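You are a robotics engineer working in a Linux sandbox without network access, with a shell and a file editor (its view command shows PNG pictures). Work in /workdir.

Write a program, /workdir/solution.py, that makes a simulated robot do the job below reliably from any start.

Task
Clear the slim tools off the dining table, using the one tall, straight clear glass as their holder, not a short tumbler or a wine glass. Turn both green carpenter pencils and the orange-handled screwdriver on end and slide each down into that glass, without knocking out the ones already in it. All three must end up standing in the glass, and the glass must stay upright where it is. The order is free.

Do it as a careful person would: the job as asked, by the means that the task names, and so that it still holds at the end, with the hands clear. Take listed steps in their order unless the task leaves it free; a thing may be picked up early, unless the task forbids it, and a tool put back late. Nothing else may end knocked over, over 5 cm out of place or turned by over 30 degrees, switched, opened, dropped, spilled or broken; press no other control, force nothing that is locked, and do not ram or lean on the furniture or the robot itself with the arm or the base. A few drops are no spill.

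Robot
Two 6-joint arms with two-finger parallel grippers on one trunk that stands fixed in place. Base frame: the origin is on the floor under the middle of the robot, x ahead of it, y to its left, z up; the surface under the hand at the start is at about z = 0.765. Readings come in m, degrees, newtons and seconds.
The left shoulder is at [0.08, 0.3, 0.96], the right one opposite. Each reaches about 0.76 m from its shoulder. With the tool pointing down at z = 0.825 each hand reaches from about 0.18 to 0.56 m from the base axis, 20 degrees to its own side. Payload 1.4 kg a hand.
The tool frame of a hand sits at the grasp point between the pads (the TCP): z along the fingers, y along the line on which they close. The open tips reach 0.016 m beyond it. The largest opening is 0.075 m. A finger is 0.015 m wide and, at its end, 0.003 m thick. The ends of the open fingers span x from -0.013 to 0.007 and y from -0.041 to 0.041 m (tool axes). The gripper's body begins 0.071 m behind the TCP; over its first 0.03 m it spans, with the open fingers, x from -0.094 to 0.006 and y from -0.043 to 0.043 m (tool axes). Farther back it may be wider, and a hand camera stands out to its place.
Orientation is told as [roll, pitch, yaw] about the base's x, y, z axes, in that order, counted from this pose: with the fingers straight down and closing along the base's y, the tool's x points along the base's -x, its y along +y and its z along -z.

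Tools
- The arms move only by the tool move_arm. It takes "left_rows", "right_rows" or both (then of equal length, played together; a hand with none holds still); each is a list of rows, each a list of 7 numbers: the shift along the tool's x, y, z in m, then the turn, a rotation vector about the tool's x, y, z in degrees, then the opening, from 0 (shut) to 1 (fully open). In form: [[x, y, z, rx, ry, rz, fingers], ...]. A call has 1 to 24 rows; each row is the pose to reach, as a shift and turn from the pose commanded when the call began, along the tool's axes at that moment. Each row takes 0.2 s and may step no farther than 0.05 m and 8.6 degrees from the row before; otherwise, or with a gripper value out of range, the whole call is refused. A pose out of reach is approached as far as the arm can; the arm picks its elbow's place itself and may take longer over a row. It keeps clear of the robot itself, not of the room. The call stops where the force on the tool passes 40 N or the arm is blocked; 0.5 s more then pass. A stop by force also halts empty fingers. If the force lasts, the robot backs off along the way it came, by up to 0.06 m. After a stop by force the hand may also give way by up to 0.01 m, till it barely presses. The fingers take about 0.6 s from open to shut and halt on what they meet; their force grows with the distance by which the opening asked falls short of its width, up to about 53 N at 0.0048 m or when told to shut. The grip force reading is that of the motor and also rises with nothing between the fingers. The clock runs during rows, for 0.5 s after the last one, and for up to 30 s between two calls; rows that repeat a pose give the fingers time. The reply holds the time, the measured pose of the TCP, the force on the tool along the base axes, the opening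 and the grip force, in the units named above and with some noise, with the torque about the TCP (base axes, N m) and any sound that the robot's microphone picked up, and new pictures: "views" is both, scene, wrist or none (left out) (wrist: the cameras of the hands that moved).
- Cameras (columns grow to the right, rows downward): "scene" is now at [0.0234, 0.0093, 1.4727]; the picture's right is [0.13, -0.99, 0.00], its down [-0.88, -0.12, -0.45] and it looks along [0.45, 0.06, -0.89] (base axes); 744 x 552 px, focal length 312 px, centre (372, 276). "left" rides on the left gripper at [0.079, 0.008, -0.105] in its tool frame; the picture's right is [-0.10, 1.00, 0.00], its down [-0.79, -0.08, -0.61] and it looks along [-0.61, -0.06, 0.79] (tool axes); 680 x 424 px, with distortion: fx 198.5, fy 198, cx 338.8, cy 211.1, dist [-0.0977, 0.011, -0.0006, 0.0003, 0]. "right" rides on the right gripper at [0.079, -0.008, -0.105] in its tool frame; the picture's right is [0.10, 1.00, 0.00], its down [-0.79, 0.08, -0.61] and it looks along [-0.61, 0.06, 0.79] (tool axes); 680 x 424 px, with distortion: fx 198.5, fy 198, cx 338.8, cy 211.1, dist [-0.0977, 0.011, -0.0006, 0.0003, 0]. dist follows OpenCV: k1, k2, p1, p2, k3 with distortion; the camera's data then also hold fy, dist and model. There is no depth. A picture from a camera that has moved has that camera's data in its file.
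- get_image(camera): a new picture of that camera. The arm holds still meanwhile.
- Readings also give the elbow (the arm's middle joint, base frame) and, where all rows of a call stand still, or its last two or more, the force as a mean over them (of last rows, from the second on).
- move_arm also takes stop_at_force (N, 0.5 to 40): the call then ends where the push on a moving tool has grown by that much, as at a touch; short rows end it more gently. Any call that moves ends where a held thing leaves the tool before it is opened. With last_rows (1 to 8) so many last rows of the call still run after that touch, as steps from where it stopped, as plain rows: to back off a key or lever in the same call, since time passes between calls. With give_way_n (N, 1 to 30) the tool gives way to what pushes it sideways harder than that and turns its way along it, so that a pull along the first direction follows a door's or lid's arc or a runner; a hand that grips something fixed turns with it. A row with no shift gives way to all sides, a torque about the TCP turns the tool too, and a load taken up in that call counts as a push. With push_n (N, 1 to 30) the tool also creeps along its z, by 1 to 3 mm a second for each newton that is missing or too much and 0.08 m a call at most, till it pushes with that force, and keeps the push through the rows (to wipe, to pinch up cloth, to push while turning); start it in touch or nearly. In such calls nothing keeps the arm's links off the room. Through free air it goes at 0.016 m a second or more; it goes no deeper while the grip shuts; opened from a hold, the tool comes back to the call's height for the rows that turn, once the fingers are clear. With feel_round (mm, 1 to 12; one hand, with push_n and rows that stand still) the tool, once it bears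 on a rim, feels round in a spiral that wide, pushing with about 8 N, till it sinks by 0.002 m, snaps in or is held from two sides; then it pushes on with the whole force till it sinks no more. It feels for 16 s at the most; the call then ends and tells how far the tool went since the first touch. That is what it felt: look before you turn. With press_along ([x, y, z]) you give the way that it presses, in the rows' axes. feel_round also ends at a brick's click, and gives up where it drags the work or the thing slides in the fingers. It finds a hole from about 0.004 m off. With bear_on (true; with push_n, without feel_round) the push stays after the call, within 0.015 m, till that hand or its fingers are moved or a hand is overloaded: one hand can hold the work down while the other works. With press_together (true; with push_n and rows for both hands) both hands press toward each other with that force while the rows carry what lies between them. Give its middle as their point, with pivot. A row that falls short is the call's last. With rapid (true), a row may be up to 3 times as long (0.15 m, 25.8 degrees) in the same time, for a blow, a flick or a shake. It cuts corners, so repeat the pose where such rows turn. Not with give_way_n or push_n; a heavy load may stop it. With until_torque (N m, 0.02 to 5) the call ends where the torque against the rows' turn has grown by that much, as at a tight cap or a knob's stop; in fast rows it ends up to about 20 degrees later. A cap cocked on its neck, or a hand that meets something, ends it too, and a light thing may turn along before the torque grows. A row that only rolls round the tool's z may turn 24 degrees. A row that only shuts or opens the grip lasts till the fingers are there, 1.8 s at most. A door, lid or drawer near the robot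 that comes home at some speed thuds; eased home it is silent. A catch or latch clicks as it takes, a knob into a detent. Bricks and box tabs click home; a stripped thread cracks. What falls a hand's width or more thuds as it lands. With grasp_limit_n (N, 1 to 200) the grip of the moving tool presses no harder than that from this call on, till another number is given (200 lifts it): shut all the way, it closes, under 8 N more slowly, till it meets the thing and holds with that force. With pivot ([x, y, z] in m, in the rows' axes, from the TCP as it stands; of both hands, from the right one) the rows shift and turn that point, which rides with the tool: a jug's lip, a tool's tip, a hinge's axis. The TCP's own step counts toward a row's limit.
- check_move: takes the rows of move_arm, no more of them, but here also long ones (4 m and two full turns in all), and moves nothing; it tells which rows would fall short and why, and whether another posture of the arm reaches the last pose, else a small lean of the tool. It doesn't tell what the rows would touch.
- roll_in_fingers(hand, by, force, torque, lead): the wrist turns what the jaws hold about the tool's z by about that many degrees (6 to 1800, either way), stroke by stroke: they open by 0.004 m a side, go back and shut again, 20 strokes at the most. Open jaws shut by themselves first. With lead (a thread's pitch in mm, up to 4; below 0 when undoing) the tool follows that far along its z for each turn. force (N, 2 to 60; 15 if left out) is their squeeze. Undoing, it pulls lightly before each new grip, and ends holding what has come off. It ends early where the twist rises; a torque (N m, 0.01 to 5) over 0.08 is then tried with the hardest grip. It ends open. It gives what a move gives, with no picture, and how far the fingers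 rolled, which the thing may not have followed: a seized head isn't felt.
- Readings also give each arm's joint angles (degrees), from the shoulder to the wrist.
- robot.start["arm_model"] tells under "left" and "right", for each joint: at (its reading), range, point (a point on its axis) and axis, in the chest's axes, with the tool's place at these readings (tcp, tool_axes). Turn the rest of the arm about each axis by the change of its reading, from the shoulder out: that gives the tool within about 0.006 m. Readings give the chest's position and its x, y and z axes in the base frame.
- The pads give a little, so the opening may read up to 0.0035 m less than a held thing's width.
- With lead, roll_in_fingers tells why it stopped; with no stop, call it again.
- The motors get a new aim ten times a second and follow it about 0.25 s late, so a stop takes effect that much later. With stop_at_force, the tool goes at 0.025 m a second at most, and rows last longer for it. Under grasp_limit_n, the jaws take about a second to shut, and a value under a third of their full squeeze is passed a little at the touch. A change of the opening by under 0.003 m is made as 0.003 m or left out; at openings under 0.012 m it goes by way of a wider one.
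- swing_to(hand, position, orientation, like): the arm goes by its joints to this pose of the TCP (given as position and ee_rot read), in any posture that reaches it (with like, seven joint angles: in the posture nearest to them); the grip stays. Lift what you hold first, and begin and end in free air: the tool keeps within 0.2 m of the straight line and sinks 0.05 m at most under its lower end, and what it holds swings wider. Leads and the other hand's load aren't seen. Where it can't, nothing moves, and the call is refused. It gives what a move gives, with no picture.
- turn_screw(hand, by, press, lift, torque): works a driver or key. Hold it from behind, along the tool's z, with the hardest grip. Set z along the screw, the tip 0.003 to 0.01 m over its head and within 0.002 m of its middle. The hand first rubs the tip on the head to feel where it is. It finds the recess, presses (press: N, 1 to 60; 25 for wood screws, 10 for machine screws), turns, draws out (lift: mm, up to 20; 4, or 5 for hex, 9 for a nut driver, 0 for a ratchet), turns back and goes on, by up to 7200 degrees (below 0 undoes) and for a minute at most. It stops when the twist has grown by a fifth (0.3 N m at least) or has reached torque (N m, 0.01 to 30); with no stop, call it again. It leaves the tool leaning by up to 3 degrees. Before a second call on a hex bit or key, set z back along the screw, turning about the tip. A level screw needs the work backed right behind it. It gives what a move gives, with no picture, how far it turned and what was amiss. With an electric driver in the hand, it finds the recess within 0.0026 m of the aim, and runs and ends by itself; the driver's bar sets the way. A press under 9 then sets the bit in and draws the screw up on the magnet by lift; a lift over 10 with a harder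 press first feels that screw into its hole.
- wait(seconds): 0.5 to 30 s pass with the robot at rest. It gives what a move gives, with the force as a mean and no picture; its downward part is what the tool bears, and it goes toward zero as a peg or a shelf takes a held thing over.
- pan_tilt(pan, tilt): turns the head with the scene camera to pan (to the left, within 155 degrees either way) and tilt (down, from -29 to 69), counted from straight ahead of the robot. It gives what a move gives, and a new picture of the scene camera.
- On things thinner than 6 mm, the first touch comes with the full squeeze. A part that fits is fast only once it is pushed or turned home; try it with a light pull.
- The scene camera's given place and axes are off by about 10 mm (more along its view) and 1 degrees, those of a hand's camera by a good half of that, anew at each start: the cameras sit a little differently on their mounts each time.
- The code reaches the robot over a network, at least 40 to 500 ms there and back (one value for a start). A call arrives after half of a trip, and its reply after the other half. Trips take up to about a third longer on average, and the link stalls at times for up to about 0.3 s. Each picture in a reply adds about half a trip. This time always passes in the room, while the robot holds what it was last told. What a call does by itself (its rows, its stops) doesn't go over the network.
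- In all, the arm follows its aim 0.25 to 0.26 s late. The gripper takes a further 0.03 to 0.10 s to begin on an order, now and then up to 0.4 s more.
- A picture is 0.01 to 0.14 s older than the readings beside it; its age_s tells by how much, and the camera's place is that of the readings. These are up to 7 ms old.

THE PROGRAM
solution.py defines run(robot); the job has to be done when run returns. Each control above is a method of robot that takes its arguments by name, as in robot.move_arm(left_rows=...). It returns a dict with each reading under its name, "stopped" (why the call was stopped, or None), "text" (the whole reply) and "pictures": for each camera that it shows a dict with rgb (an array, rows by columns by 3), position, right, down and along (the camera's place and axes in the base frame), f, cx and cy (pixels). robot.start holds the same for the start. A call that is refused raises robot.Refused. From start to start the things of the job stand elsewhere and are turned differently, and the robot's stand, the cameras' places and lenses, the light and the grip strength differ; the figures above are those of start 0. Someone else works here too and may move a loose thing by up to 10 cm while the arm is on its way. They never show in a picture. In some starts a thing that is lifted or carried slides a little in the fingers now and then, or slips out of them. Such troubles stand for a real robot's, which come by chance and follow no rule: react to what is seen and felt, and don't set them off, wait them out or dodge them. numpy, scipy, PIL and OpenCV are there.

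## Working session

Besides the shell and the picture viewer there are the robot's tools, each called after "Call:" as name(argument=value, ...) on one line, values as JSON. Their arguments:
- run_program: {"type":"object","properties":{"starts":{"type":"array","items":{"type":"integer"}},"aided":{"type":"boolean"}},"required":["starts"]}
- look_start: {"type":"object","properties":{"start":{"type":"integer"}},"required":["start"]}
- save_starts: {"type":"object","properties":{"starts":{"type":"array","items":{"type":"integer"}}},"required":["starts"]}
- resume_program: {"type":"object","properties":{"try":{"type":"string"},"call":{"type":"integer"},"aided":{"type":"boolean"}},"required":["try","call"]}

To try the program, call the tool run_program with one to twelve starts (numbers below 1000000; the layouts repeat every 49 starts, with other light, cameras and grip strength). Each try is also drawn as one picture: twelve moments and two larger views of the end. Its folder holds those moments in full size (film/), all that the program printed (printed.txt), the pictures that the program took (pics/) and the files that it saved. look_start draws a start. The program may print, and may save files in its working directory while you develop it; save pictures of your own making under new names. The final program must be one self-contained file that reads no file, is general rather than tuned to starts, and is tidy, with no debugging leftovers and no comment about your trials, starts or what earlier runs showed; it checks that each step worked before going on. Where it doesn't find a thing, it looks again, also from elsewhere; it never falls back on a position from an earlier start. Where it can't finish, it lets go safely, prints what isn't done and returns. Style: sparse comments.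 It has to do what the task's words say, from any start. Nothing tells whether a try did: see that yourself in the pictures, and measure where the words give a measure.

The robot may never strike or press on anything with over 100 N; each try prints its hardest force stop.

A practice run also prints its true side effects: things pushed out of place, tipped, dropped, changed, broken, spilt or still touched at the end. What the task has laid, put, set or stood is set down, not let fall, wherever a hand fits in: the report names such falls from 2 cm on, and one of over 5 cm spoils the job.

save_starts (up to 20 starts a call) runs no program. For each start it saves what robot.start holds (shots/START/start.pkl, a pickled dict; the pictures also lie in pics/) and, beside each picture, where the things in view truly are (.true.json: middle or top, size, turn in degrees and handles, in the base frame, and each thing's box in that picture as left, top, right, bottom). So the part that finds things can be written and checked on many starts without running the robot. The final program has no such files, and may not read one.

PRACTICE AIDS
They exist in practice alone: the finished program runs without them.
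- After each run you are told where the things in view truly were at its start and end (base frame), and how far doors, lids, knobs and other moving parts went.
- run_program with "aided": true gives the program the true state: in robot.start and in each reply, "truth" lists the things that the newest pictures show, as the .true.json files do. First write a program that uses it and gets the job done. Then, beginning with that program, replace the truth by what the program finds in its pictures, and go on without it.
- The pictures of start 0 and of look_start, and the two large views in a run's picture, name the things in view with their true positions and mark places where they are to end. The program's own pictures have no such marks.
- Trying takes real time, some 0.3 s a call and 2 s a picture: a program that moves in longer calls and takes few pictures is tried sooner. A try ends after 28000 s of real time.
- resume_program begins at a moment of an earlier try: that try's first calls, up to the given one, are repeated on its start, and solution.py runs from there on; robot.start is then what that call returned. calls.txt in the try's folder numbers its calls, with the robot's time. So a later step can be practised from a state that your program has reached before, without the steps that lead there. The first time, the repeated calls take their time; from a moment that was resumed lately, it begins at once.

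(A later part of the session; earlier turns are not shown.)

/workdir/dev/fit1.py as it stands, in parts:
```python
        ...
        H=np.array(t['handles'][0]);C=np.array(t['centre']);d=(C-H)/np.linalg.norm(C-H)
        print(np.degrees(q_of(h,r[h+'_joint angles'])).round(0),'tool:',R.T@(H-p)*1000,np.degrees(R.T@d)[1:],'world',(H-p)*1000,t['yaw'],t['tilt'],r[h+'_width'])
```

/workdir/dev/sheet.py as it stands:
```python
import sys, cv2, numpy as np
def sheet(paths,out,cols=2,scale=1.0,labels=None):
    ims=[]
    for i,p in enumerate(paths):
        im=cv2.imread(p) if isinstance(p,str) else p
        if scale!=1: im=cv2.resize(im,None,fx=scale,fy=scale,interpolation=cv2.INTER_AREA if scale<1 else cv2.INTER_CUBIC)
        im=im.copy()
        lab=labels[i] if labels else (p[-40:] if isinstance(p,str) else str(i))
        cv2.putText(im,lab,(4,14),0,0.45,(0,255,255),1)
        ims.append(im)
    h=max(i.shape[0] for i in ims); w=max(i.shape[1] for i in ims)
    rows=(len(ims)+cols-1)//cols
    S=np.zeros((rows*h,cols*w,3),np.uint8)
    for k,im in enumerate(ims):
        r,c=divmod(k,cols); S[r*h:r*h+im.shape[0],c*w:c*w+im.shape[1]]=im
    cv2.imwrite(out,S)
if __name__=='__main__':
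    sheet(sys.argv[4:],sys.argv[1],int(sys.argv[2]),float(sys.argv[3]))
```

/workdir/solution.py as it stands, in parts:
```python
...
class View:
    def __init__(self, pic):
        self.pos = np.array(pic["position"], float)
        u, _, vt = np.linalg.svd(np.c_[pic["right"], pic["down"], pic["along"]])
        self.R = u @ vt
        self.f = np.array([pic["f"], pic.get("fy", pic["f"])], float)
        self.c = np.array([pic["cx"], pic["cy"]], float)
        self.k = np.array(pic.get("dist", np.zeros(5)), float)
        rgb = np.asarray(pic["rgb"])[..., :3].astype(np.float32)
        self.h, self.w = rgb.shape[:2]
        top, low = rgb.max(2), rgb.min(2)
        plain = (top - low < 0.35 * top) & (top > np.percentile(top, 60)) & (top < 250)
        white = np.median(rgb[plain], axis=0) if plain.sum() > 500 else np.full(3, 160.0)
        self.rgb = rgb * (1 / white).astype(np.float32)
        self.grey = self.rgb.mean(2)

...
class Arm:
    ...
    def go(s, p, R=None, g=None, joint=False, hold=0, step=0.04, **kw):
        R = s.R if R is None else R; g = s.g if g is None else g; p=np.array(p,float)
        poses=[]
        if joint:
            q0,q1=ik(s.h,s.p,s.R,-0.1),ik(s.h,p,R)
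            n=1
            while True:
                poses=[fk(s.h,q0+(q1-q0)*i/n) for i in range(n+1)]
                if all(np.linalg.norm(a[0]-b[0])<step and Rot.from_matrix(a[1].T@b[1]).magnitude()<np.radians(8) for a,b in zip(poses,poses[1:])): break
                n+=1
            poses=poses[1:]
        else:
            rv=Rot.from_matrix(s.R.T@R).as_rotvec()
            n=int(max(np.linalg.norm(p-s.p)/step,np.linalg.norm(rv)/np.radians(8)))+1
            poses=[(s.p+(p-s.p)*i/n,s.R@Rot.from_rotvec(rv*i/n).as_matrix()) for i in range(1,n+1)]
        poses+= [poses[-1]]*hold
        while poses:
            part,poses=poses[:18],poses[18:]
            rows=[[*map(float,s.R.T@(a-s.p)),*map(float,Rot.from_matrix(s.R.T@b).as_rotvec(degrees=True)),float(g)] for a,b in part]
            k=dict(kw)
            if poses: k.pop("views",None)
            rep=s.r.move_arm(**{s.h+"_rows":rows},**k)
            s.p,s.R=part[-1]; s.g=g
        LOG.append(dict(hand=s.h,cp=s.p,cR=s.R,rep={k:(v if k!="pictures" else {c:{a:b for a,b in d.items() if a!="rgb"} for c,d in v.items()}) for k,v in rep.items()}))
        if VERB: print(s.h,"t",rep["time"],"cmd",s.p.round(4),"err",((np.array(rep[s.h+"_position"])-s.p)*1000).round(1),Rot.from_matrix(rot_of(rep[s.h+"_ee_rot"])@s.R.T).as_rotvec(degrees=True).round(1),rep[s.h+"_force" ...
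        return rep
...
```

```bash
mkdir -p /workdir/src && cd /workdir/src && cat > p0_head.py <<'E'
"""Stands both carpenter pencils and the screwdriver in the tall glass."""
from collections import namedtuple

import cv2
import numpy as np
from scipy import ndimage
from scipy.spatial.transform import Rotation

UP = np.array([0.0, 0.0, 1.0])
TABLE = 0.765
RIM, RIM_RADIUS, GLASS_RADIUS, GLASS_FLOOR = TABLE + 0.15, 0.031, 0.032, TABLE + 0.012

# Lengths run from the butt. The marks are the ends of the green paint, or the orange caps.
Shape = namedtuple("Shape", "count length marks height width")
SHAPES = {
    "pencil": Shape(2, 0.142, (0.0, 0.121), 0.0035, 0.013),
    "screwdriver": Shape(1, 0.204, (0.008, 0.092), 0.0155, 0.033),
}


class Trouble(Exception):
    """A step did not work out."""


def unit(v):
    v = np.asarray(v, float)
    return v / np.maximum(np.linalg.norm(v, axis=-1, keepdims=True), 1e-12)


def dot(a, b):
    return np.sum(a * b, -1)


def apply(matrix, v):
    return np.einsum("...ij,...j->...i", matrix, v)


def vector(*parts):
    return np.stack(np.broadcast_arrays(*parts), -1).astype(float)


def level(heading):
    return vector(np.cos(heading), np.sin(heading), 0.0)


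def turn(axis, angle):
    i, j = (axis + 1) % 3, (axis + 2) % 3
    matrix = np.zeros(np.shape(angle) + (3, 3))
    matrix[..., axis, axis] = 1
    matrix[..., i, i] = matrix[..., j, j] = np.cos(angle)
    matrix[..., j, i], matrix[..., i, j] = np.sin(angle), -np.sin(angle)
    return matrix


def to_segment(points, a, b):
    share = np.clip(dot(points - a, b - a) / dot(b - a, b - a), 0, 1)
    return np.linalg.norm(points - a - share[..., None] * (b - a), axis=-1)


E
cat > p1_kin.py <<'E'
# Arm model

SIDE = {"left": 1.0, "right": -1.0}
UPPER, FORE, WRIST, HAND, CRANK = 0.264, (0.245, 0.0, 0.06), 0.074, 0.1663, 0.044
LINKS = ((1, (0, 0, UPPER)), (1, FORE), (1, (WRIST, 0, 0)), (2, (0, 0, 0)), (0, (HAND, 0, -CRANK)))
MASSES = ((1.4, (0, 0, 0.132)), (1.0, (0.122, 0, 0.03)), (0.45, (0.037, 0, 0)), (0.35, (0.03, 0, 0)),
          (0.7, (0.076, 0, -0.014)))
TOOL_AXES = np.array([[0.0, 0, 1], [0, 1, 0], [-1, 0, 0]])
LOWEST, HIGHEST = np.radians([[-148, -88, -88, -88, -88, -118], [148, 118, 85, 88, 88, 118]])
FRICTION = np.radians([0.2, 0.55, 0.42, 0.27, 0.32, 0.33])
PARKED = np.radians([0, -40, 0, 40, 0, 0])
WIDEST = 0.075

# Balls (x, y, z, radius) that cover the links, keyed by their frame in chain().
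LINK_BALLS = {
    0: [(0, 0, z, 0.05) for z in (0.13, 0.2, 0.264)],
    1: [(x, 0, 0.06, 0.045) for x in (0.0, 0.06, 0.12, 0.18, 0.245)],
    2: [(WRIST, 0, z, 0.035) for z in (0.0, 0.035, 0.07)],
    5: [(-0.044, 0, -0.16, 0.035), (-0.044, 0, -0.12, 0.035), (0.088, 0, -0.119, 0.027), (0.03, 0, -0.12, 0.015)]
       + [(x, y, -0.082, 0.018) for x in (-0.078, -0.044, -0.01) for y in (-0.027, 0.027)],
}
FINGER_BALLS = np.array([(0, 0.001, 0.01, 0.006), (-0.008, 0.002, -0.004, 0.012), (-0.016, 0.005, -0.028, 0.02),
                         (-0.05, 0.008, -0.05, 0.018), (-0.014, 0.01, -0.056, 0.02), (-0.08, 0.008, -0.062, 0.014)])
LINK_COUNT = sum(map(len, LINK_BALLS.values()))


def joints(hand, reply):
    a, side = reply[hand + "_joint angles"], SIDE[hand]
    return np.radians([-side * a[0], a[1], a[3] - 90, a[4], side * (a[5] - 90), -side * a[6]])


def mount(hand):
    return np.array([0.06, 0.3 * SIDE[hand], 0.96])


def chain(hand, q):
    """Place and axes of each link from the upper arm out; the last is the tool's."""
    axes = turn(2, q[..., 0])
    place = mount(hand) + 0.02 * axes[..., 0]
    frames = []
    for i, (axis, link) in enumerate(LINKS, 1):
        axes = axes @ turn(axis, q[..., i])
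        frames.append((place, axes))
        place = place + axes @ link
    return frames + [(place, axes @ TOOL_AXES)]


def forward(hand, q):
    return chain(hand, q)[-1]


def inverse(hand, place, axes):
    """Joint angles for a tool pose, and their slack to the nearest limit (below 0: out of reach)."""
    wrist = place - CRANK * axes[..., 0] - HAND * axes[..., 2] - mount(hand)
    swing = np.arctan2(wrist[..., 1], wrist[..., 0])
    rest = turn(2, -swing) @ axes @ TOOL_AXES.T
    pitch = np.arctan2(-rest[..., 2, 0], rest[..., 0, 0])
    x = np.hypot(wrist[..., 0], wrist[..., 1]) - 0.02 - WRIST * np.cos(pitch)
    z = wrist[..., 2] + WRIST * np.sin(pitch)
    fore = np.linalg.norm(FORE)
    cosine = np.clip((x * x + z * z - UPPER ** 2 - fore ** 2) / (2 * UPPER * fore), -1, 1)
    bend = np.arccos(cosine)
    shoulder = np.arctan2(x, z) - np.arctan2(fore * np.sin(bend), UPPER + fore * cosine)
    elbow = bend - np.arctan2(FORE[0], FORE[2])
    q = vector(swing, shoulder, elbow, (pitch - shoulder - elbow + np.pi) % (2 * np.pi) - np.pi,
               np.arcsin(np.clip(rest[..., 1, 0], -1, 1)), np.arctan2(-rest[..., 1, 2], rest[..., 1, 1]))
    return q, np.minimum(np.minimum(q - LOWEST, HIGHEST - q).min(-1), (bend - 0.15) / 2)


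def gravity(hand, q):
    """Torque of the arm's weight on each joint."""
    frames = chain(hand, q)
    torque = np.zeros(np.shape(q))
    for k, (mass, centre) in enumerate(MASSES):
        point = frames[k][0] + frames[k][1] @ centre
        for j in range(k + 1):
            place, axes = frames[j]
            torque[..., j + 1] += dot(np.cross(point - place, -9.81 * mass * UP), axes[..., LINKS[j][0]])
    return torque


def balls(hand, q, width, load=()):
    """Centres and radii of balls over the links, then the fingers, then the load."""
    frames = chain(hand, q)
    fingers = FINGER_BALLS + (0, width / 2, 0, 0)
    groups = list(LINK_BALLS.items()) + [(5, fingers), (5, fingers * (1, -1, 1, 1)), (5, load)]
    groups = [(frames[k], np.reshape(group, (-1, 4))) for k, group in groups]
    centres = [place[..., None, :] + group[:, :3] @ np.swapaxes(axes, -1, -2) for (place, axes), group in groups]
    return np.concatenate(centres, -2), np.concatenate([group[:, 3] for _, group in groups])


def hand_axes(ahead, above, tilt):
    """Tool axes with the camera's side toward ahead and the fingers tilted toward it from straight down."""
    cos, sin = np.cos(tilt)[..., None], np.sin(tilt)[..., None]
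    x, z = cos * ahead + sin * above, sin * ahead - cos * above
    return np.stack([x, np.cross(z, x), z], -1)


E
cat > p2_vis.py <<'E'
# Pictures

# marks: the butt's end first; clear: which marks are in plain view; sure: evidence for that order.
Sighting = namedtuple("Sighting", "kind marks clear sure")


class View:
    """A picture with its camera. eye and axes begin as told and are corrected later."""

    def __init__(self, reply, camera):
        picture = reply["pictures"][camera]
        self.camera = camera
        self.q = {hand: joints(hand, reply) for hand in SIDE}
        self.width = {hand: reply[hand + "_width"] for hand in SIDE}
        u, _, vt = np.linalg.svd(vector(picture["right"], picture["down"], picture["along"]))
        self.told = self.eye, self.axes = np.array(picture["position"], float), u @ vt
        self.focal = np.array([picture["f"], picture.get("fy", picture["f"])], float)
        self.centre = np.array([picture["cx"], picture["cy"]], float)
        self.lens = np.array(picture.get("dist", np.zeros(5)), float)
        rgb = np.asarray(picture["rgb"])[..., :3].astype(np.float32)
        self.size = np.array(rgb.shape[1::-1])
        top, low = rgb.max(2), rgb.min(2)
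        plain = (top - low < 0.35 * top) & (top > np.percentile(top, 60)) & (top < 250)
        white = np.median(rgb[plain], axis=0) if plain.sum() > 500 else np.float32(160)
        self.grey = (rgb / white).mean(2)
        red, green, blue = cv2.split(cv2.GaussianBlur(rgb / white, (0, 0), 0.6))
        top, low = np.maximum.reduce([red, green, blue]), np.minimum.reduce([red, green, blue])
        self.green = (green - np.maximum(red, blue)) / (green + 0.2)
        self.orange = (red - np.maximum(green, blue)) / (red + 0.2)
        self.bare = ((low > 0.25) & (top - low < 0.25 * top)).astype(np.float32)

    def distort(self, n):
        k1, k2, p1, p2, k3 = self.lens
        x, y = n[..., 0], n[..., 1]
        r2 = x * x + y * y
        gain = 1 + r2 * (k1 + r2 * (k2 + r2 * k3))
        return vector(x * gain + 2 * p1 * x * y + p2 * (r2 + 2 * x * x),
                      y * gain + p1 * (r2 + 2 * y * y) + 2 * p2 * x * y)

    def project(self, points):
        local = (points - self.eye) @ self.axes
        n = np.clip(local[..., :2] / np.maximum(local[..., 2:], 1e-6), -4, 4)
        return self.distort(n) * self.focal + self.centre

    def rays(self, pixels):
        """Directions in the camera's own axes."""
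        n = bent = (pixels - self.centre) / self.focal
        for _ in range(14 if self.lens.any() else 0):
            n = n + bent - self.distort(n)
        return unit(vector(n[..., 0], n[..., 1], 1.0))

    def shows(self, points, margin=3):
        pixels = self.project(points)
        return np.all((pixels > margin) & (pixels < self.size - 1 - margin), -1)

    def sample(self, image, points):
        pixels = self.project(points)
        return ndimage.map_coordinates(image, [pixels[..., 1], pixels[..., 0]], order=1, mode="nearest")


class Plane:
    """A plane in space on which a picture is measured."""

    def __init__(self, view, origin, normal):
        self.view, self.origin, self.normal = view, origin, normal

    def points(self, pixels):
        rays = self.view.rays(pixels) @ self.view.axes.T
        reach = (self.origin - self.view.eye) @ self.normal / (rays @ self.normal + 1e-9)
        return self.view.eye + rays * np.where(reach > 0, reach, 1e3)[..., None]

    def across(self, way):
        return np.cross(self.normal, way)

    def patches(self, image, faint, strong):
        """Points of each patch of one colour, out to half its strength."""
        count, labels, stats, _ = cv2.connectedComponentsWithStats((image > faint).astype(np.uint8))
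        for label in np.nonzero(stats[1:count, 4] >= 8)[0] + 1:
            x, y, w, h = stats[label, :4]
            rows, columns = np.nonzero(labels[y:y + h, x:x + w] == label)
            values = image[rows + y, columns + x]
            peak = np.percentile(values, 85)
            points = self.points(vector(columns + x, rows + y)[values > 0.52 * peak])
            if peak > strong and np.linalg.norm(points - self.view.eye, axis=1).max() < 1.4:
                yield points

    def strips(self, points):
        """Splits a patch into straight strips; gives the middle, way and points of each."""
        for _ in range(3):
            if len(points) < 12:
                return
            way = main_axis(points)
            own = np.ones(len(points), bool)
            if np.ptp(points @ self.across(way)) > 0.026:
                angles = np.radians(np.arange(0, 180, 2))[:, None]
                offsets = (np.cos(angles) * way + np.sin(angles) * self.across(way)) @ points.T
                offsets -= offsets.min(1, keepdims=True)
                counts = [np.convolve(np.bincount((row / 0.002).astype(int)), np.ones(8)) for row in offsets]
                best = np.argmax([c.max() for c in counts])
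                own = np.abs(offsets[best] - (counts[best].argmax() - 3) * 0.002) < 0.0095
            if own.sum() >= 12:
                yield points[own].mean(0), main_axis(points[own]), points[own]
            points = points[~own]


def main_axis(points):
    return np.linalg.svd(points - points.mean(0), full_matrices=False)[2][0]


def spread(values):
    return np.diff(np.percentile(values, [3, 97]))[0]


def find_pencils(plane):
    view = plane.view
    for patch in plane.patches(view.green, 0.07, 0.11):
        for middle, way, points in plane.strips(patch):
            along, side = (points - middle) @ way, plane.across(way)
            if not (0.03 < np.ptp(along) < 0.19 and spread(points @ side) < 0.024):
                continue
            steps = np.arange(along.min() - 0.008, along.max() + 0.008, 0.0005)
            lanes = np.linspace(-0.003, 0.003, 5)[:, None] * side
            profile = view.sample(view.green, middle + steps[:, None, None] * way + lanes).mean(1)
            painted = steps[profile > 0.5 * np.percentile(profile, 70)]
            if len(painted) < 40:
                continue
            marks = middle + painted[[0, -1], None] * way
            beyond = marks[:, None] + np.array([-1, 1])[:, None, None] * np.linspace(0.004, 0.012, 5)[:, None] * way
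            wood = view.sample(view.orange, beyond).mean(1)
            clear = view.shows(beyond[:, 0]) & (view.sample(view.grey, beyond[:, :3]).mean(1) > 0.25)
            order = slice(None, None, 1 if wood[1] > wood[0] else -1)
            yield Sighting("pencil", marks[order], clear[order], min(abs(wood[1] - wood[0]) / 0.05, 2) * clear.all())


def shaft_ridge(plane, lines):
    """How much darker than both its sides each line of points is."""
    view = plane.view
    side = 0.007 * plane.across(unit(lines[..., -1:, :] - lines[..., :1, :]))
    left, core, right = (view.sample(view.grey, lines + k * side) for k in (-1, 0, 1))
    beside = np.minimum(left, right)
    return np.mean(np.clip((beside - core) / (beside + 0.2), -0.1, 0.3) * view.shows(lines), -1)


def find_shaft(plane, cap, way):
    """Strength and far end of the best thin line that leaves a cap about along way."""
    angles = np.radians(np.arange(-12, 12.1, 0.5))[:, None, None, None]
    ways = np.cos(angles) * way + np.sin(angles) * plane.across(way)
    roots = cap + np.linspace(-0.004, 0.004, 9)[:, None, None] * plane.across(way)
    lines = (roots + ways * np.linspace(0.03, 0.1, 24)[:, None]).reshape(-1, 24, 3)
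    ridge = shaft_ridge(plane, lines)
    return ridge.max(), lines[ridge.argmax(), -1]


def find_screwdrivers(plane):
    view = plane.view
    caps = [p for p in plane.patches(view.orange, 0.2, 0.24) if 0.012 < np.linalg.norm(np.ptp(p, axis=0)) < 0.085]
    for pair in ((p, q) for i, p in enumerate(caps) for q in caps[:i]):
        marks = np.array([cap.mean(0) for cap in pair])
        way = unit(marks[1] - marks[0])
        handle = marks[0] + (marks[1] - marks[0]) * np.linspace(0.3, 0.7, 7)[:, None]
        if not 0.055 < np.linalg.norm(marks[1] - marks[0]) < 0.12 or np.median(view.sample(view.grey, handle)) > 0.42:
            continue
        shafts = find_shaft(plane, marks[0], -way)[0], find_shaft(plane, marks[1], way)[0]
        girths = [spread(cap @ plane.across(way)) for cap in pair]
        lead = (shafts[1] - shafts[0]) / 0.08 + (girths[0] - girths[1]) / 0.008
        clear = np.array([view.shows(cap, 1).all() for cap in pair])
        order = slice(None, None, 1 if lead > 0 else -1)
        yield Sighting("screwdriver", marks[order], clear[order], min(abs(lead), 2) * clear.all())


FINDERS = {"pencil": find_pencils, "screwdriver": find_screwdrivers}


def find_lying(view, kind):
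    """Sightings that have bare table on both sides."""
    shape = SHAPES[kind]
    plane = Plane(view, (TABLE + shape.height) * UP, UP)
    for sighting in FINDERS[kind](plane):
        a, b = sighting.marks
        line = a + (b - a) * np.linspace(0, 1, 12)[:, None]
        side = plane.across(unit(b - a)) * (shape.width / 2 + 0.015)
        if view.sample(view.bare, np.array([line + side, line - side])).mean() > 0.45:
            yield sighting


def is_whole(sighting):
    first, last = SHAPES[sighting.kind].marks
    ratio = np.linalg.norm(sighting.marks[1] - sighting.marks[0]) / (last - first)
    return sighting.clear.all() and 0.85 < ratio < 1.2


def find_rims(view, low, high, least=0.3):
    """Dark rings of the rim's size at the rim's height, as (score, middle), the best first."""
    step, gap, spokes = 0.00125, 0.0035, 20
    pad = int((RIM_RADIUS + gap) / step) + 3
    xs, ys = (np.arange(low[i] - pad * step, high[i] + pad * step, step) for i in (0, 1))
    pixels = view.project(vector(xs[:, None], ys[None], RIM)).astype(np.float32)
    flat = cv2.GaussianBlur(cv2.remap(np.log(view.grey + 0.1), pixels, None, cv2.INTER_CUBIC), (0, 0), 0.7)

    def shifted(image, by):
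        matrix = np.float32([[1, 0, by[1] / step], [0, 1, by[0] / step]])
        return cv2.warpAffine(image, matrix, image.shape[::-1], flags=cv2.INTER_LINEAR | cv2.WARP_INVERSE_MAP)

    score = np.zeros_like(flat)
    for way in level(np.arange(spokes) * np.pi / spokes):
        ridge = np.clip((np.minimum(shifted(flat, gap * way), shifted(flat, -gap * way)) - flat) / 0.07, -0.5, 1)
        score += (shifted(ridge, RIM_RADIUS * way) + shifted(ridge, -RIM_RADIUS * way)) / (2 * spokes)
    score, xs, ys = score[pad:-pad, pad:-pad], xs[pad:-pad], ys[pad:-pad]
    peaks = (score >= cv2.dilate(score, np.ones((25, 25), np.uint8))) & (score > least)
    return sorted(((score[i, j], vector(xs[i], ys[j], RIM)) for i, j in np.argwhere(peaks)), key=lambda r: -r[0])


def find_fingertip(view, expected):
    """Pixel of the end of a dark finger against the table, or None."""
    left, top = np.round(expected).astype(int) - 36
    patch = cv2.GaussianBlur(view.grey[top:top + 96, left:left + 72], (0, 0), 0.6)
    patch = cv2.resize(patch, None, fx=4, fy=4, interpolation=cv2.INTER_LINEAR)
    dark, light = np.percentile(patch[-80:], 15), np.median(patch[:200])
    for _ in range(2):
        shade = patch < (dark + light) / 2
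        if not shade[-1].any():
            return None
        labels = cv2.connectedComponents(shade.astype(np.uint8))[1]
        finger = labels == np.bincount(labels[-1][shade[-1]]).argmax()
        rows, columns = np.nonzero(finger)
        row = rows.min()
        column = columns[rows <= row + 8].mean()
        if not 24 <= row <= 300:
            return None
        light = np.median(patch[row - 24:row - 8, max(int(column) - 16, 0):int(column) + 16])
    if light > 1.5 * dark + 0.05 and 8 < finger[row + 24].sum() < 56:
        return np.array([left + (column - 1.5) / 4, top + (row - 1.5) / 4])
    return None


E
cat > p3_est.py <<'E'
# Estimation

class Belief:
    """Kalman filter over the errors of the joints and cameras and the places of things."""

    def __init__(self, start):
        self.mean, self.cover, self.slots = np.zeros(0), np.zeros((0, 0)), {}
        self.reset("scene camera", np.zeros(6), [0.01, 0.01, 0.018] + [0.02] * 3)
        for hand in SIDE:
            self.reset(hand + " camera", np.zeros(6), [0.006] * 3 + [0.01] * 3)
            self.reset(hand + " offset", np.zeros(6), np.radians([1.5, 2.5, 2.5, 3, 2.5, 3.5]))
            self.reset(hand + " sag", np.radians([0, 0.1, 0.1, 0.5, 0.8, 0.5]),
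                       np.radians([0, 0.15, 0.2, 0.5, 0.7, 1]))
            q = joints(hand, start)
            self.update(lambda s: (self.tool_pose(hand, q, s)[0] - forward(hand, q)[0]) / 0.004)

    def __getitem__(self, name):
        return self.mean[self.slots[name]]

    def reset(self, name, value, sigma):
        if name not in self.slots:
            self.slots[name] = slice(len(self.mean), len(self.mean) + len(value))
            self.mean, self.cover = np.pad(self.mean, (0, len(value))), np.pad(self.cover, (0, len(value)))
        slot = self.slots[name]
        self.mean[slot] = value
        self.cover[slot, :] = self.cover[:, slot] = 0
        self.loosen(name, sigma)

    def loosen(self, name, sigma):
        slot = self.slots[name]
        self.cover[slot, slot] += np.eye(slot.stop - slot.start) * np.square(sigma)

    def update(self, misfit, gate=np.inf):
        """Takes in a measurement unless it surprises by more than gate; returns the surprise.

        misfit maps a batch of states to errors in standard deviations.
        """
        mean, nudges = self.mean, np.vstack([np.zeros(len(self.mean)), 1e-6 * np.eye(len(self.mean))])
        for _ in range(3):
            errors = misfit({name: (mean + nudges)[:, slot] for name, slot in self.slots.items()})
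            slope = (errors[1:] - errors[0]).T / 1e-6
            news = errors[0] + slope @ (self.mean - mean)
            weight = np.linalg.inv(slope @ self.cover @ slope.T + np.eye(len(news)))
            gain = self.cover @ slope.T @ weight
            mean = self.mean - gain @ news
        surprise = news @ weight @ news
        if surprise < gate:
            cover = self.cover - gain @ slope @ self.cover
            self.mean, self.cover = mean, (cover + cover.T) / 2
        return surprise

    def joint_error(self, hand, q, state=None):
        state = state or self
        return state[hand + " offset"] + state[hand + " sag"] * gravity(hand, q)

    def true_joints(self, hand, q, state=None):
        return q + self.joint_error(hand, q, state)

    def tool_pose(self, hand, q, state=None):
        return forward(hand, self.true_joints(hand, q, state))

    def solve(self, hand, place, axes):
        """Joint readings at which the tool truly has this pose, and their slack."""
        q, slack = inverse(hand, place, axes)
        q = q - self.joint_error(hand, q - self.joint_error(hand, q))
        return q, np.minimum(slack, np.minimum(q - LOWEST, HIGHEST - q).min(-1))

    def camera_pose(self, view, state=None):
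        error = (state or self)[view.camera + " camera"]
        eye, axes = view.told
        eye, axes = eye + apply(axes, error[..., :3]), axes @ Rotation.from_rotvec(error[..., 3:]).as_matrix()
        if view.camera in SIDE:
            told_place, told_axes = forward(view.camera, view.q[view.camera])
            place, tool_axes = self.tool_pose(view.camera, view.q[view.camera], state)
            swing = tool_axes @ told_axes.T
            eye, axes = place + apply(swing, eye - told_place), swing @ axes
        return eye, axes

    def correct(self, view):
        view.eye, view.axes = self.camera_pose(view)
        return view

    def point_misfit(self, view, pixel, model, noise):
        """Measurement: the point model(state) shows at this pixel."""
        ray = view.rays(pixel)
        first = unit(np.cross(ray, (0, 1, 0)))
        sideways = np.array([first, np.cross(ray, first)]).T * view.focal[0] / noise

        def misfit(state):
            eye, axes = self.camera_pose(view, state)
            return apply(np.swapaxes(axes, -1, -2), unit(model(state) - eye)) @ sideways
        return misfit

    def rod_misfit(self, view, pixels, clear, model, noise):
        """Measurement: the pixels lie on the line through the points model(state), the clear ones at them."""
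        rays = view.rays(pixels)

        def misfit(state):
            eye, axes = self.camera_pose(view, state)
            ends = [point - eye for point in model(state)]
            normal = unit(np.cross(*ends))
            errors = []
            for ray, end, is_clear in zip(rays, ends, clear):
                seen = axes @ ray
                sigmas = [np.hypot(0.6 / view.focal[0], n / np.linalg.norm(end[0])) for n in noise]
                errors.append(dot(normal, seen) / sigmas[0])
                if is_clear:
                    errors.append(dot(np.cross(normal, unit(end)), seen) / sigmas[1])
            return vector(*errors)
        return misfit


E
cat > p5_arm.py <<'E'
# Motion

class Arm:
    """Plays joint paths as rows and makes up for the friction and droop of the joints."""

    def __init__(self, robot, hand):
        self.robot, self.hand = robot, hand
        self.read(robot.start)
        self.aim, self.way, self.droop = self.q.copy(), np.zeros(6), np.zeros(6)
        self.opening = WIDEST

    def read(self, reply):
        self.q, self.width = joints(self.hand, reply), reply[self.hand + "_width"]

    def play(self, aims):
        place, axes = forward(self.hand, self.aim)
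        places, turns = forward(self.hand, aims)
        rows = np.c_[(places - place) @ axes, Rotation.from_matrix(axes.T @ turns).as_rotvec(degrees=True),
                     np.full(len(aims), self.opening / WIDEST)]
        reply = self.robot.move_arm(**{self.hand + "_rows": rows.tolist()})
        trace_reply(self, reply, aims[-1])
        self.read(reply)
        self.aim = aims[-1]
        astray = np.linalg.norm(forward(self.hand, self.q)[0] - places[-1]) > 0.04
        if reply["stopped"] or astray:
            self.aim, self.way, self.droop = self.q.copy(), np.zeros(6), np.zeros(6)
            raise Trouble(f"the {self.hand} arm was stopped: {reply['stopped'] or 'it fell short'}")

    def grip(self, opening):
        self.opening = float(np.clip(opening, 0, WIDEST))
        self.play(np.tile(self.aim, (3, 1)))

    def follow(self, path, pace=1.0, in_air=True):
        """Goes through these joint readings."""
        path = np.vstack([self.q, path])
        path = np.vstack([np.linspace(a, b, 2 + int(np.abs(b - a).max() / 0.02))[1:] for a, b in zip(path, path[1:])])
        aims, way = [self.aim], self.way
        for q, step in zip(path, np.diff(np.vstack([self.q, path]), axis=0)):
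            way = np.clip(way + step / 0.002, -1, 1)
            aims.append(np.clip(q + FRICTION * way + self.droop, LOWEST + 0.005, HIGHEST - 0.005))
        aims = np.array(aims)
        places, axes = forward(self.hand, aims)
        turns = Rotation.from_matrix(np.swapaxes(axes[:-1], 1, 2) @ axes[1:]).magnitude()
        efforts = np.maximum.reduce([np.linalg.norm(np.diff(places, axis=0), axis=1) / 0.03, turns / 0.09,
                                     np.abs(np.diff(aims, axis=0)).max(1) / 0.1]) / pace
        efforts = np.r_[0, np.cumsum(efforts + 1e-9)]
        calls = int(efforts[-1] / 22) + 1
        share = np.linspace(0, 1, int(efforts[-1] / calls) + 2)[1:]
        share = np.r_[share - np.sin(2 * np.pi * share) / (4 * np.pi), 1]
        for call in range(calls):
            self.play(vector(*(np.interp((call + share) * efforts[-1] / calls, efforts, a) for a in aims.T)))
        self.way = way
        if in_air:
            self.droop = np.clip(self.aim - self.q - FRICTION * way, -0.05, 0.05)


E
cat > ../dev/trace.py <<'E'
import pickle as _pickle, time as _time
_T = dict(log=open("log.txt", "w"), truth=None, time=0.0, calls=0, t0=_time.process_time())
np.set_printoptions(precision=4, suppress=True, linewidth=200)
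def trace(*a):
    print(f"[{_T['calls']:3d} {_T['time']:6.1f}]", *[round(float(x), 4) if isinstance(x, (float, np.floating)) else x for x in a], file=_T["log"], flush=True)
def trace_note(reply):
    _T["time"] = reply["time"]; _T["calls"] += 1
    if "truth" in reply: _T["truth"] = reply["truth"]
    with open("replies.pkl", "ab") as f:
        _pickle.dump({k: (v if k != "pictures" else {c: {a: b for a, b in d.items() if a != "rgb"} for c, d in v.items()}) for k, v in reply.items()}, f)
def trace_reply(arm, reply, aim):
    trace_note(reply)
    q = joints(arm.hand, reply); p = forward(arm.hand, q)[0]
    trace("   move", arm.hand[0], p.round(3), "lag", ((p - forward(arm.hand, aim)[0]) * 1000).round(1), "q", np.degrees(q).round(0), "w", reply[arm.hand + "_width"], "F", reply[arm.hand + "_force"], reply["stopped"] or "", ("SOUND " + str(reply.get("sound"))) if reply.get("sound") else "")
def trace_true(name):
    out = []
    for t in _T["truth"] or []:
        if name in t["name"]: out.append(t)
    return out
E
cat > ../dev/build.py <<'E'
import glob,re,sys
final='final' in sys.argv
parts=sorted(glob.glob('/workdir/src/p*.py'))
extra=[a for a in sys.argv[1:] if a.endswith('.py')]
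src=''
for i,p in enumerate(parts):
    src+=open(p).read()
    if i==0 and not final: src+=open('/workdir/dev/trace.py').read()+'\n\n'
for p in extra: src+='\n\n'+open(p).read()
if final: src=''.join(l for l in src.splitlines(True) if not re.match(r'\s*trace\w*\(',l))
src=src.rstrip('\n')+'\n'
open('/workdir/solution.py','w').write(src)
print(len(src.splitlines()),'lines')
E
cd /workdir; cat > dev/exp5.py <<'E'
def run(robot):
    trace_note(robot.start)
    arms={h:Arm(robot,h) for h in SIDE}
    for h,a in arms.items():
        up=a.q+np.radians([0,-15,0,5,0,0])
        a.follow([up,np.r_[up[0],PARKED[1:]],PARKED])
    for pan in (0,45,-45):
        trace_note(robot.pan_tilt(pan=pan,tilt=62))
    for h,a in arms.items():
        for yaw,roll in ((-20,0),(-45,-50)):
            a.follow([np.radians([yaw*SIDE[h],-10,5,75,0,roll*SIDE[h]])])
            trace_note(robot.get_image(camera=h))
        a.follow([PARKED])
E
python3 dev/build.py dev/exp5.py; python3 -c "
import os; os.chdir('/tmp'); import sys; sys.path.insert(0,'/workdir')
from solution import *
q=np.radians([-20,-10,5,75,0,0]); print(forward('left',q), inverse('left',*forward('left',q)), gravity('left',q)); print(forward('left',PARKED)[0], balls('left',np.array([q,q]),0.075)[0].shape)"
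```

```text
596 lines
(array([0.2985, 0.2132, 1.0603]), array([[-0.883 ,  0.342 ,  0.3214],
       [ 0.3214,  0.9397, -0.117 ],
       [-0.342 ,  0.    , -0.9397]])) (array([-0.3491, -0.1745,  0.0873,  1.309 ,  0.    , -0.    ]), np.float64(0.2268928027592625)) [ 0.      3.682   5.1211  0.44   -0.     -0.    ]
[0.2997 0.3    1.3217] (2, 33, 3)
```

```bash
cd /workdir; python3 -c "
import os; os.chdir('/tmp'); import sys; sys.path.insert(0,'/workdir')
from solution import *
for q in ([-20,10,0,80,30,80],[-20,10,0,80,30,-80],[-20,10,0,80,-30,80],[-20,10,0,80,-30,-80],[-30,-10,15,80,0,0]):
    p,R=forward('left',np.radians(q)); print(q,p,p+R@[0.079,0,-0.105],R@[-0.61,0,0.79])
"
```

```text
[-20, 10, 0, 80, 30, 80] [0.3925 0.3074 1.0402] [0.3847 0.3261 1.17  ] [ 0.0567 -0.1539 -0.9845]
[-20, 10, 0, 80, 30, -80] [0.3668 0.2369 0.9968] [0.3129 0.1289 1.0489] [ 0.4126  0.8238 -0.3838]
[-20, 10, 0, 80, -30, 80] [0.3356 0.1511 0.9968] [0.3637 0.2685 1.0489] [-0.2135 -0.8963 -0.3838]
[-20, 10, 0, 80, -30, -80] [0.3099 0.0806 1.0402] [0.292  0.0713 1.17  ] [ 0.1424  0.0815 -0.9845]
[-30, -10, 15, 80, 0, 0] [0.2337 0.1997 1.0152] [0.1576 0.2436 1.1129] [ 0.5859 -0.3383 -0.7338]
```

```bash
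cd /workdir; python3 - <<'E'
s=open('dev/exp5.py').read()
s=s.replace('''for yaw,roll in ((-20,0),(-45,-50)):
            a.follow([np.radians([yaw*SIDE[h],-10,5,75,0,roll*SIDE[h]])])''','''k=SIDE[h]
        for q in ([-30*k,-10,5,80,0,0],[-20*k,10,0,80,-30*k,-80*k]):
            a.follow([np.radians(q)])''')
open('dev/exp5.py','w').write(s)
E
python3 dev/build.py dev/exp5.py
```

```text
597 lines
```

Call:
run_program(starts=[1,2,24,27,28,36,38,39], aided=true)

```text
start 1: the program crashed; ended at 19 s after 7 calls; force stops 0; side effects: none; picture: runs/007_start1/film.png
truly, at the start (base frame, m): carpenter pencil middle [0.094, -0.48, 0.768], turned 147.0 degrees; tall glass middle [0.224, -0.233, 0.84], turned 108.0 degrees; carpenter pencil middle [0.151, -0.575, 0.768], turned -132.0 degrees; cross screwdriver middle [0.409, -0.092, 0.78], turned 58.0 degrees; blue-rimmed plate middle [0.697, -0.414, 0.786], turned 44.0 degrees; blue-rimmed plate middle [0.696, -0.413, 0.78], turned 46.0 degrees; blue-rimmed plate middle [0.697, -0.413, 0.773], turned 46.0 degrees; tumbler middle [0.602, -0.687, 0.813], turned 46.0 degrees
truly, at the end (base frame, m): carpenter pencil middle [0.094, -0.48, 0.768], turned 147.0 degrees; tall glass middle [0.224, -0.233, 0.84], turned 108.0 degrees; carpenter pencil middle [0.151, -0.575, 0.768], turned -132.0 degrees; cross screwdriver middle [0.409, -0.092, 0.78], turned 58.0 degrees
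Traceback (most recent call last):
  File "solution.py", line 596, in run
    trace_note(robot.get_image(camera=h))
    ~~~~~~~~~~^^^^^^^^^^^^^^^^^^^^^^^^^^^
  File "solution.py", line 66, in trace_note
    _T["time"] = reply["time"]; _T["calls"] += 1
                 ~~~~~^^^^^^^^
KeyError: 'time'

start 2: the program crashed; ended at 21 s after 7 calls; force stops 0; side effects: none; picture: runs/007_start2/film.png
truly, at the start (base frame, m): carpenter pencil middle [0.57, -0.048, 0.768], turned 26.0 degrees; tall glass middle [0.481, 0.089, 0.84], turned 64.0 degrees; carpenter pencil middle [0.783, -0.216, 0.768], turned -165.0 degrees; cross screwdriver middle [0.476, 0.279, 0.78], turned -30.0 degrees; blue-rimmed plate middle [0.661, 0.449, 0.786], turned 134.0 degrees; blue-rimmed plate middle [0.66, 0.449, 0.78], turned 136.0 degrees; blue-rimmed plate middle [0.66, 0.449, 0.773], turned 136.0 degrees
truly, at the end (base frame, m): carpenter pencil middle [0.57, -0.048, 0.768], turned 26.0 degrees; tall glass middle [0.481, 0.089, 0.84], turned 64.0 degrees; carpenter pencil middle [0.783, -0.216, 0.768], turned -165.0 degrees; cross screwdriver middle [0.476, 0.279, 0.78], turned -30.0 degrees
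Traceback (most recent call last):
  File "solution.py", line 596, in run
    trace_note(robot.get_image(camera=h))
    ~~~~~~~~~~^^^^^^^^^^^^^^^^^^^^^^^^^^^
  File "solution.py", line 66, in trace_note
    _T["time"] = reply["time"]; _T["calls"] += 1
                 ~~~~~^^^^^^^^
KeyError: 'time'

start 24: the program crashed; ended at 23 s after 7 calls; force stops 0; side effects: none; picture: runs/007_start24/film.png
truly, at the start (base frame, m): carpenter pencil middle [0.475, -0.067, 0.768], turned -45.0 degrees; tall glass middle [0.517, 0.063, 0.84], turned -30.0 degrees; carpenter pencil middle [0.292, -0.197, 0.768], turned 170.0 degrees; cross screwdriver middle [0.738, 0.25, 0.78], turned 160.0 degrees; vegetable oil bottle middle [0.328, -0.52, 0.905], turned 56.0 degrees; elderflower bottle middle [0.266, -0.583, 0.918], turned 64.0 degrees; bottle tray middle [0.233, -0.615, 0.775], turned 45.0 degrees; wine glass middle [0.51, -0.675, 0.852], turned 48.0 degrees; condiment bottle middle [0.204, -0.645, 0.885], turned 40.0 degrees; tumbler middle [0.647, -0.632, 0.813], turned 51.0 degrees; tumbler middle [0.715, -0.572, 0.813], turned 51.0 degrees; wine glass middle [0.451, -0.733, 0.852], turned 47.0 degrees; tumbler middle [0.779, -0.505, 0.813], turned 47.0 degrees
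truly, at the end (base frame, m): carpenter pencil middle [0.475, -0.067, 0.768], turned -45.0 degrees; tall glass middle [0.517, 0.063, 0.84], turned -30.0 degrees; carpenter pencil middle [0.292, -0.197, 0.768], turned 170.0 degrees; cross screwdriver middle [0.738, 0.25, 0.78], turned 160.0 degrees; lid middle [0.328, -0.52, 1.036], turned 56.0 degrees; lid middle [0.266, -0.583, 1.06], turned 64.0 degrees
Traceback (most recent call last):
  File "solution.py", line 596, in run
    trace_note(robot.get_image(camera=h))
    ~~~~~~~~~~^^^^^^^^^^^^^^^^^^^^^^^^^^^
  File "solution.py", line 66, in trace_note
    _T["time"] = reply["time"]; _T["calls"] += 1
                 ~~~~~^^^^^^^^
KeyError: 'time'

start 27: the program crashed; ended at 20 s after 7 calls; force stops 0; side effects: none; picture: runs/007_start27/film.png
truly, at the start (base frame, m): carpenter pencil middle [0.385, -0.407, 0.768], turned -163.0 degrees; tall glass middle [0.326, -0.211, 0.84], turned 55.0 degrees; carpenter pencil middle [0.442, -0.562, 0.768], turned -111.0 degrees; cross screwdriver middle [0.498, -0.042, 0.78], turned -171.0 degrees; vegetable oil bottle middle [0.6, -0.586, 0.905], turned 101.0 degrees; lid middle [0.6, -0.586, 1.036], turned 101.0 degrees; elderflower bottle middle [0.6, -0.674, 0.918], turned 109.0 degrees; blue-rimmed plate middle [0.785, 0.1, 0.786], turned 89.0 degrees; blue-rimmed plate middle [0.784, 0.1, 0.78], turned 91.0 degrees
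truly, at the end (base frame, m): carpenter pencil middle [0.385, -0.407, 0.768], turned -163.0 degrees; tall glass middle [0.326, -0.211, 0.84], turned 55.0 degrees; carpenter pencil middle [0.442, -0.562, 0.768], turned -111.0 degrees; cross screwdriver middle [0.498, -0.042, 0.78], turned -171.0 degrees
Traceback (most recent call last):
  File "solution.py", line 596, in run
    trace_note(robot.get_image(camera=h))
    ~~~~~~~~~~^^^^^^^^^^^^^^^^^^^^^^^^^^^
  File "solution.py", line 66, in trace_note
    _T["time"] = reply["time"]; _T["calls"] += 1
                 ~~~~~^^^^^^^^
KeyError: 'time'

start 28: the program crashed; ended at 20 s after 7 calls; force stops 0; side effects: none; picture: runs/007_start28/film.png
truly, at the start (base frame, m): carpenter pencil middle [0.336, 0.129, 0.768], turned 19.0 degrees; tall glass middle [0.318, 0.24, 0.84], turned -39.0 degrees; carpenter pencil middle [0.567, 0.122, 0.768], turned 73.0 degrees; cross screwdriver middle [0.207, 0.518, 0.78], turned -5.0 degrees; blue-rimmed plate middle [0.414, 0.697, 0.786], turned 134.0 degrees; blue-rimmed plate middle [0.413, 0.696, 0.78], turned 136.0 degrees; blue-rimmed plate middle [0.413, 0.697, 0.773], turned 136.0 degrees; tumbler middle [0.687, 0.602, 0.813], turned 136.0 degrees; tumbler middle [0.753, 0.532, 0.813], turned 137.0 degrees; vegetable oil bottle middle [0.768, 0.081, 0.905], turned 146.0 degrees
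truly, at the end (base frame, m): carpenter pencil middle [0.336, 0.129, 0.768], turned 19.0 degrees; tall glass middle [0.318, 0.24, 0.84], turned -39.0 degrees; carpenter pencil middle [0.567, 0.122, 0.768], turned 73.0 degrees
Traceback (most recent call last):
  File "solution.py", line 596, in run
    trace_note(robot.get_image(camera=h))
    ~~~~~~~~~~^^^^^^^^^^^^^^^^^^^^^^^^^^^
  File "solution.py", line 66, in trace_note
    _T["time"] = reply["time"]; _T["calls"] += 1
                 ~~~~~^^^^^^^^
KeyError: 'time'

start 36: the program crashed; ended at 20 s after 7 calls; force stops 0; side effects: none; picture: runs/007_start36/film.png
truly, at the start (base frame, m): carpenter pencil middle [0.552, -0.097, 0.768], turned 165.0 degrees; tall glass middle [0.703, -0.019, 0.84], turned -32.0 degrees; carpenter pencil middle [0.543, -0.401, 0.768], turned 114.0 degrees; cross screwdriver middle [0.498, 0.351, 0.78], turned -35.0 degrees; vegetable oil bottle middle [0.6, -0.536, 0.905], turned 101.0 degrees; lid middle [0.6, -0.536, 1.036], turned 101.0 degrees; elderflower bottle middle [0.6, -0.624, 0.918], turned 109.0 degrees; blue-rimmed plate middle [0.785, 0.15, 0.786], turned 89.0 degrees; blue-rimmed plate middle [0.784, 0.15, 0.78], turned 91.0 degrees; blue-rimmed plate middle [0.784, 0.151, 0.773], turned 91.0 degrees; bottle tray middle [0.6, -0.67, 0.775], turned 90.0 degrees
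truly, at the end (base frame, m): carpenter pencil middle [0.552, -0.097, 0.768], turned 165.0 degrees; tall glass middle [0.703, -0.019, 0.84], turned -32.0 degrees; carpenter pencil middle [0.543, -0.401, 0.768], turned 114.0 degrees; cross screwdriver middle [0.498, 0.351, 0.78], turned -35.0 degrees
Traceback (most recent call last):
  File "solution.py", line 596, in run
    trace_note(robot.get_image(camera=h))
    ~~~~~~~~~~^^^^^^^^^^^^^^^^^^^^^^^^^^^
  File "solution.py", line 66, in trace_note
    _T["time"] = reply["time"]; _T["calls"] += 1
                 ~~~~~^^^^^^^^
KeyError: 'time'

start 38: the program crashed; ended at 20 s after 7 calls; force stops 0; side effects: none; picture: runs/007_start38/film.png
truly, at the start (base frame, m): carpenter pencil middle [0.501, -0.152, 0.768], turned -54.0 degrees; tall glass middle [0.433, -0.004, 0.84], turned 106.0 degrees; carpenter pencil middle [0.322, -0.19, 0.768], turned 118.0 degrees; cross screwdriver middle [0.593, 0.22, 0.78], turned 79.0 degrees; vegetable oil bottle middle [0.187, -0.591, 0.905], turned 56.0 degrees; tumbler middle [0.638, -0.576, 0.813], turned 47.0 degrees; tumbler middle [0.708, -0.51, 0.813], turned 46.0 degrees; lid middle [0.187, -0.591, 1.036], turned 56.0 degrees; tumbler middle [0.574, -0.643, 0.813], turned 51.0 degrees; blue-rimmed plate middle [0.803, -0.237, 0.786], turned 44.0 degrees; tumbler middle [0.505, -0.703, 0.813], turned 51.0 degrees; blue-rimmed plate middle [0.802, -0.236, 0.78], turned 46.0 degrees; blue-rimmed plate middle [0.803, -0.236, 0.773], turned 46.0 degrees; elderflower bottle middle [0.124, -0.653, 0.918], turned 64.0 degrees; wine glass middle [0.369, -0.746, 0.852], turned 48.0 degrees
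truly, at the end (base frame, m): carpenter pencil middle [0.501, -0.152, 0.768], turned -54.0 degrees; tall glass middle [0.433, -0.004, 0.84], turned 106.0 degrees; carpenter pencil middle [0.322, -0.19, 0.768], turned 118.0 degrees; cross screwdriver middle [0.593, 0.22, 0.78], turned 79.0 degrees; lid middle [0.187, -0.591, 1.036], turned 56.0 degrees
Traceback (most recent call last):
  File "solution.py", line 596, in run
    trace_note(robot.get_image(camera=h))
    ~~~~~~~~~~^^^^^^^^^^^^^^^^^^^^^^^^^^^
  File "solution.py", line 66, in trace_note
    _T["time"] = reply["time"]; _T["calls"] += 1
                 ~~~~~^^^^^^^^
KeyError: 'time'

start 39: the program crashed; ended at 24 s after 8 calls; force stops 0; side effects: none; picture: runs/007_start39/film.png
truly, at the start (base frame, m): carpenter pencil middle [0.435, -0.355, 0.768], turned -73.0 degrees; tall glass middle [0.412, -0.223, 0.84], turned -10.0 degrees; carpenter pencil middle [0.517, -0.445, 0.768], turned -113.0 degrees; cross screwdriver middle [0.359, -0.038, 0.78], turned 40.0 degrees; vegetable oil bottle middle [0.6, -0.586, 0.905], turned 101.0 degrees; elderflower bottle middle [0.6, -0.674, 0.918], turned 109.0 degrees; condiment bottle middle [0.6, -0.762, 0.885], turned 85.0 degrees; bottle tray middle [0.6, -0.72, 0.775], turned 90.0 degrees; lid middle [0.6, -0.586, 1.036], turned 101.0 degrees; blue-rimmed plate middle [0.785, 0.1, 0.786], turned 89.0 degrees
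truly, at the end (base frame, m): carpenter pencil middle [0.435, -0.355, 0.768], turned -73.0 degrees; tall glass middle [0.412, -0.223, 0.84], turned -10.0 degrees; carpenter pencil middle [0.517, -0.445, 0.768], turned -113.0 degrees; cross screwdriver middle [0.359, -0.038, 0.78], turned 40.0 degrees
Traceback (most recent call last):
  File "solution.py", line 596, in run
    trace_note(robot.get_image(camera=h))
    ~~~~~~~~~~^^^^^^^^^^^^^^^^^^^^^^^^^^^
  File "solution.py", line 66, in trace_note
    _T["time"] = reply["time"]; _T["calls"] += 1
                 ~~~~~^^^^^^^^
KeyError: 'time'
```

```bash
cd /workdir; ls runs/007_start1/pics; cat runs/007_start39/log.txt; python3 dev/sheet.py dev/a.png 3 0.72 $(for s in 1 24 27; do ls runs/007_start$s/pics/*scene.png | tail -3; done)
```

```text
000_left.json
000_left.png
000_right.json
000_right.png
000_scene.json
000_scene.png
004_scene.json
004_scene.png
005_scene.json
005_scene.png
006_scene.json
006_scene.png
008_left.json
008_left.png
[  2    4.6]    move l [0.297 0.297 1.324] lag [ 1.3 -1.2 -3.6] q [ -1. -40.  -0.  40.   1.  -0.] w 0.075 F [0.2, 1.9, -0.6]  
[  3    9.2]    move r [ 0.192 -0.575  1.225] lag [-0.6 -1.5 -5.9] q [-62. -27.   2.  46.   0. -17.] w 0.075 F [0.5, 0.9, -2.0]  
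[  4   13.6]    move r [ 0.295 -0.295  1.328] lag [-0.   2.7  0.1] q [  2. -40.  -0.  40.  -1.   0.] w 0.075 F [0.5, 1.2, -3.0]  
[  8   23.4]    move l [0.262 0.186 1.053] lag [0.9 0.7 1.8] q [-29. -10.   6.  80.  -1.   1.] w 0.075 F [-1.0, 2.7, -1.4]  
```

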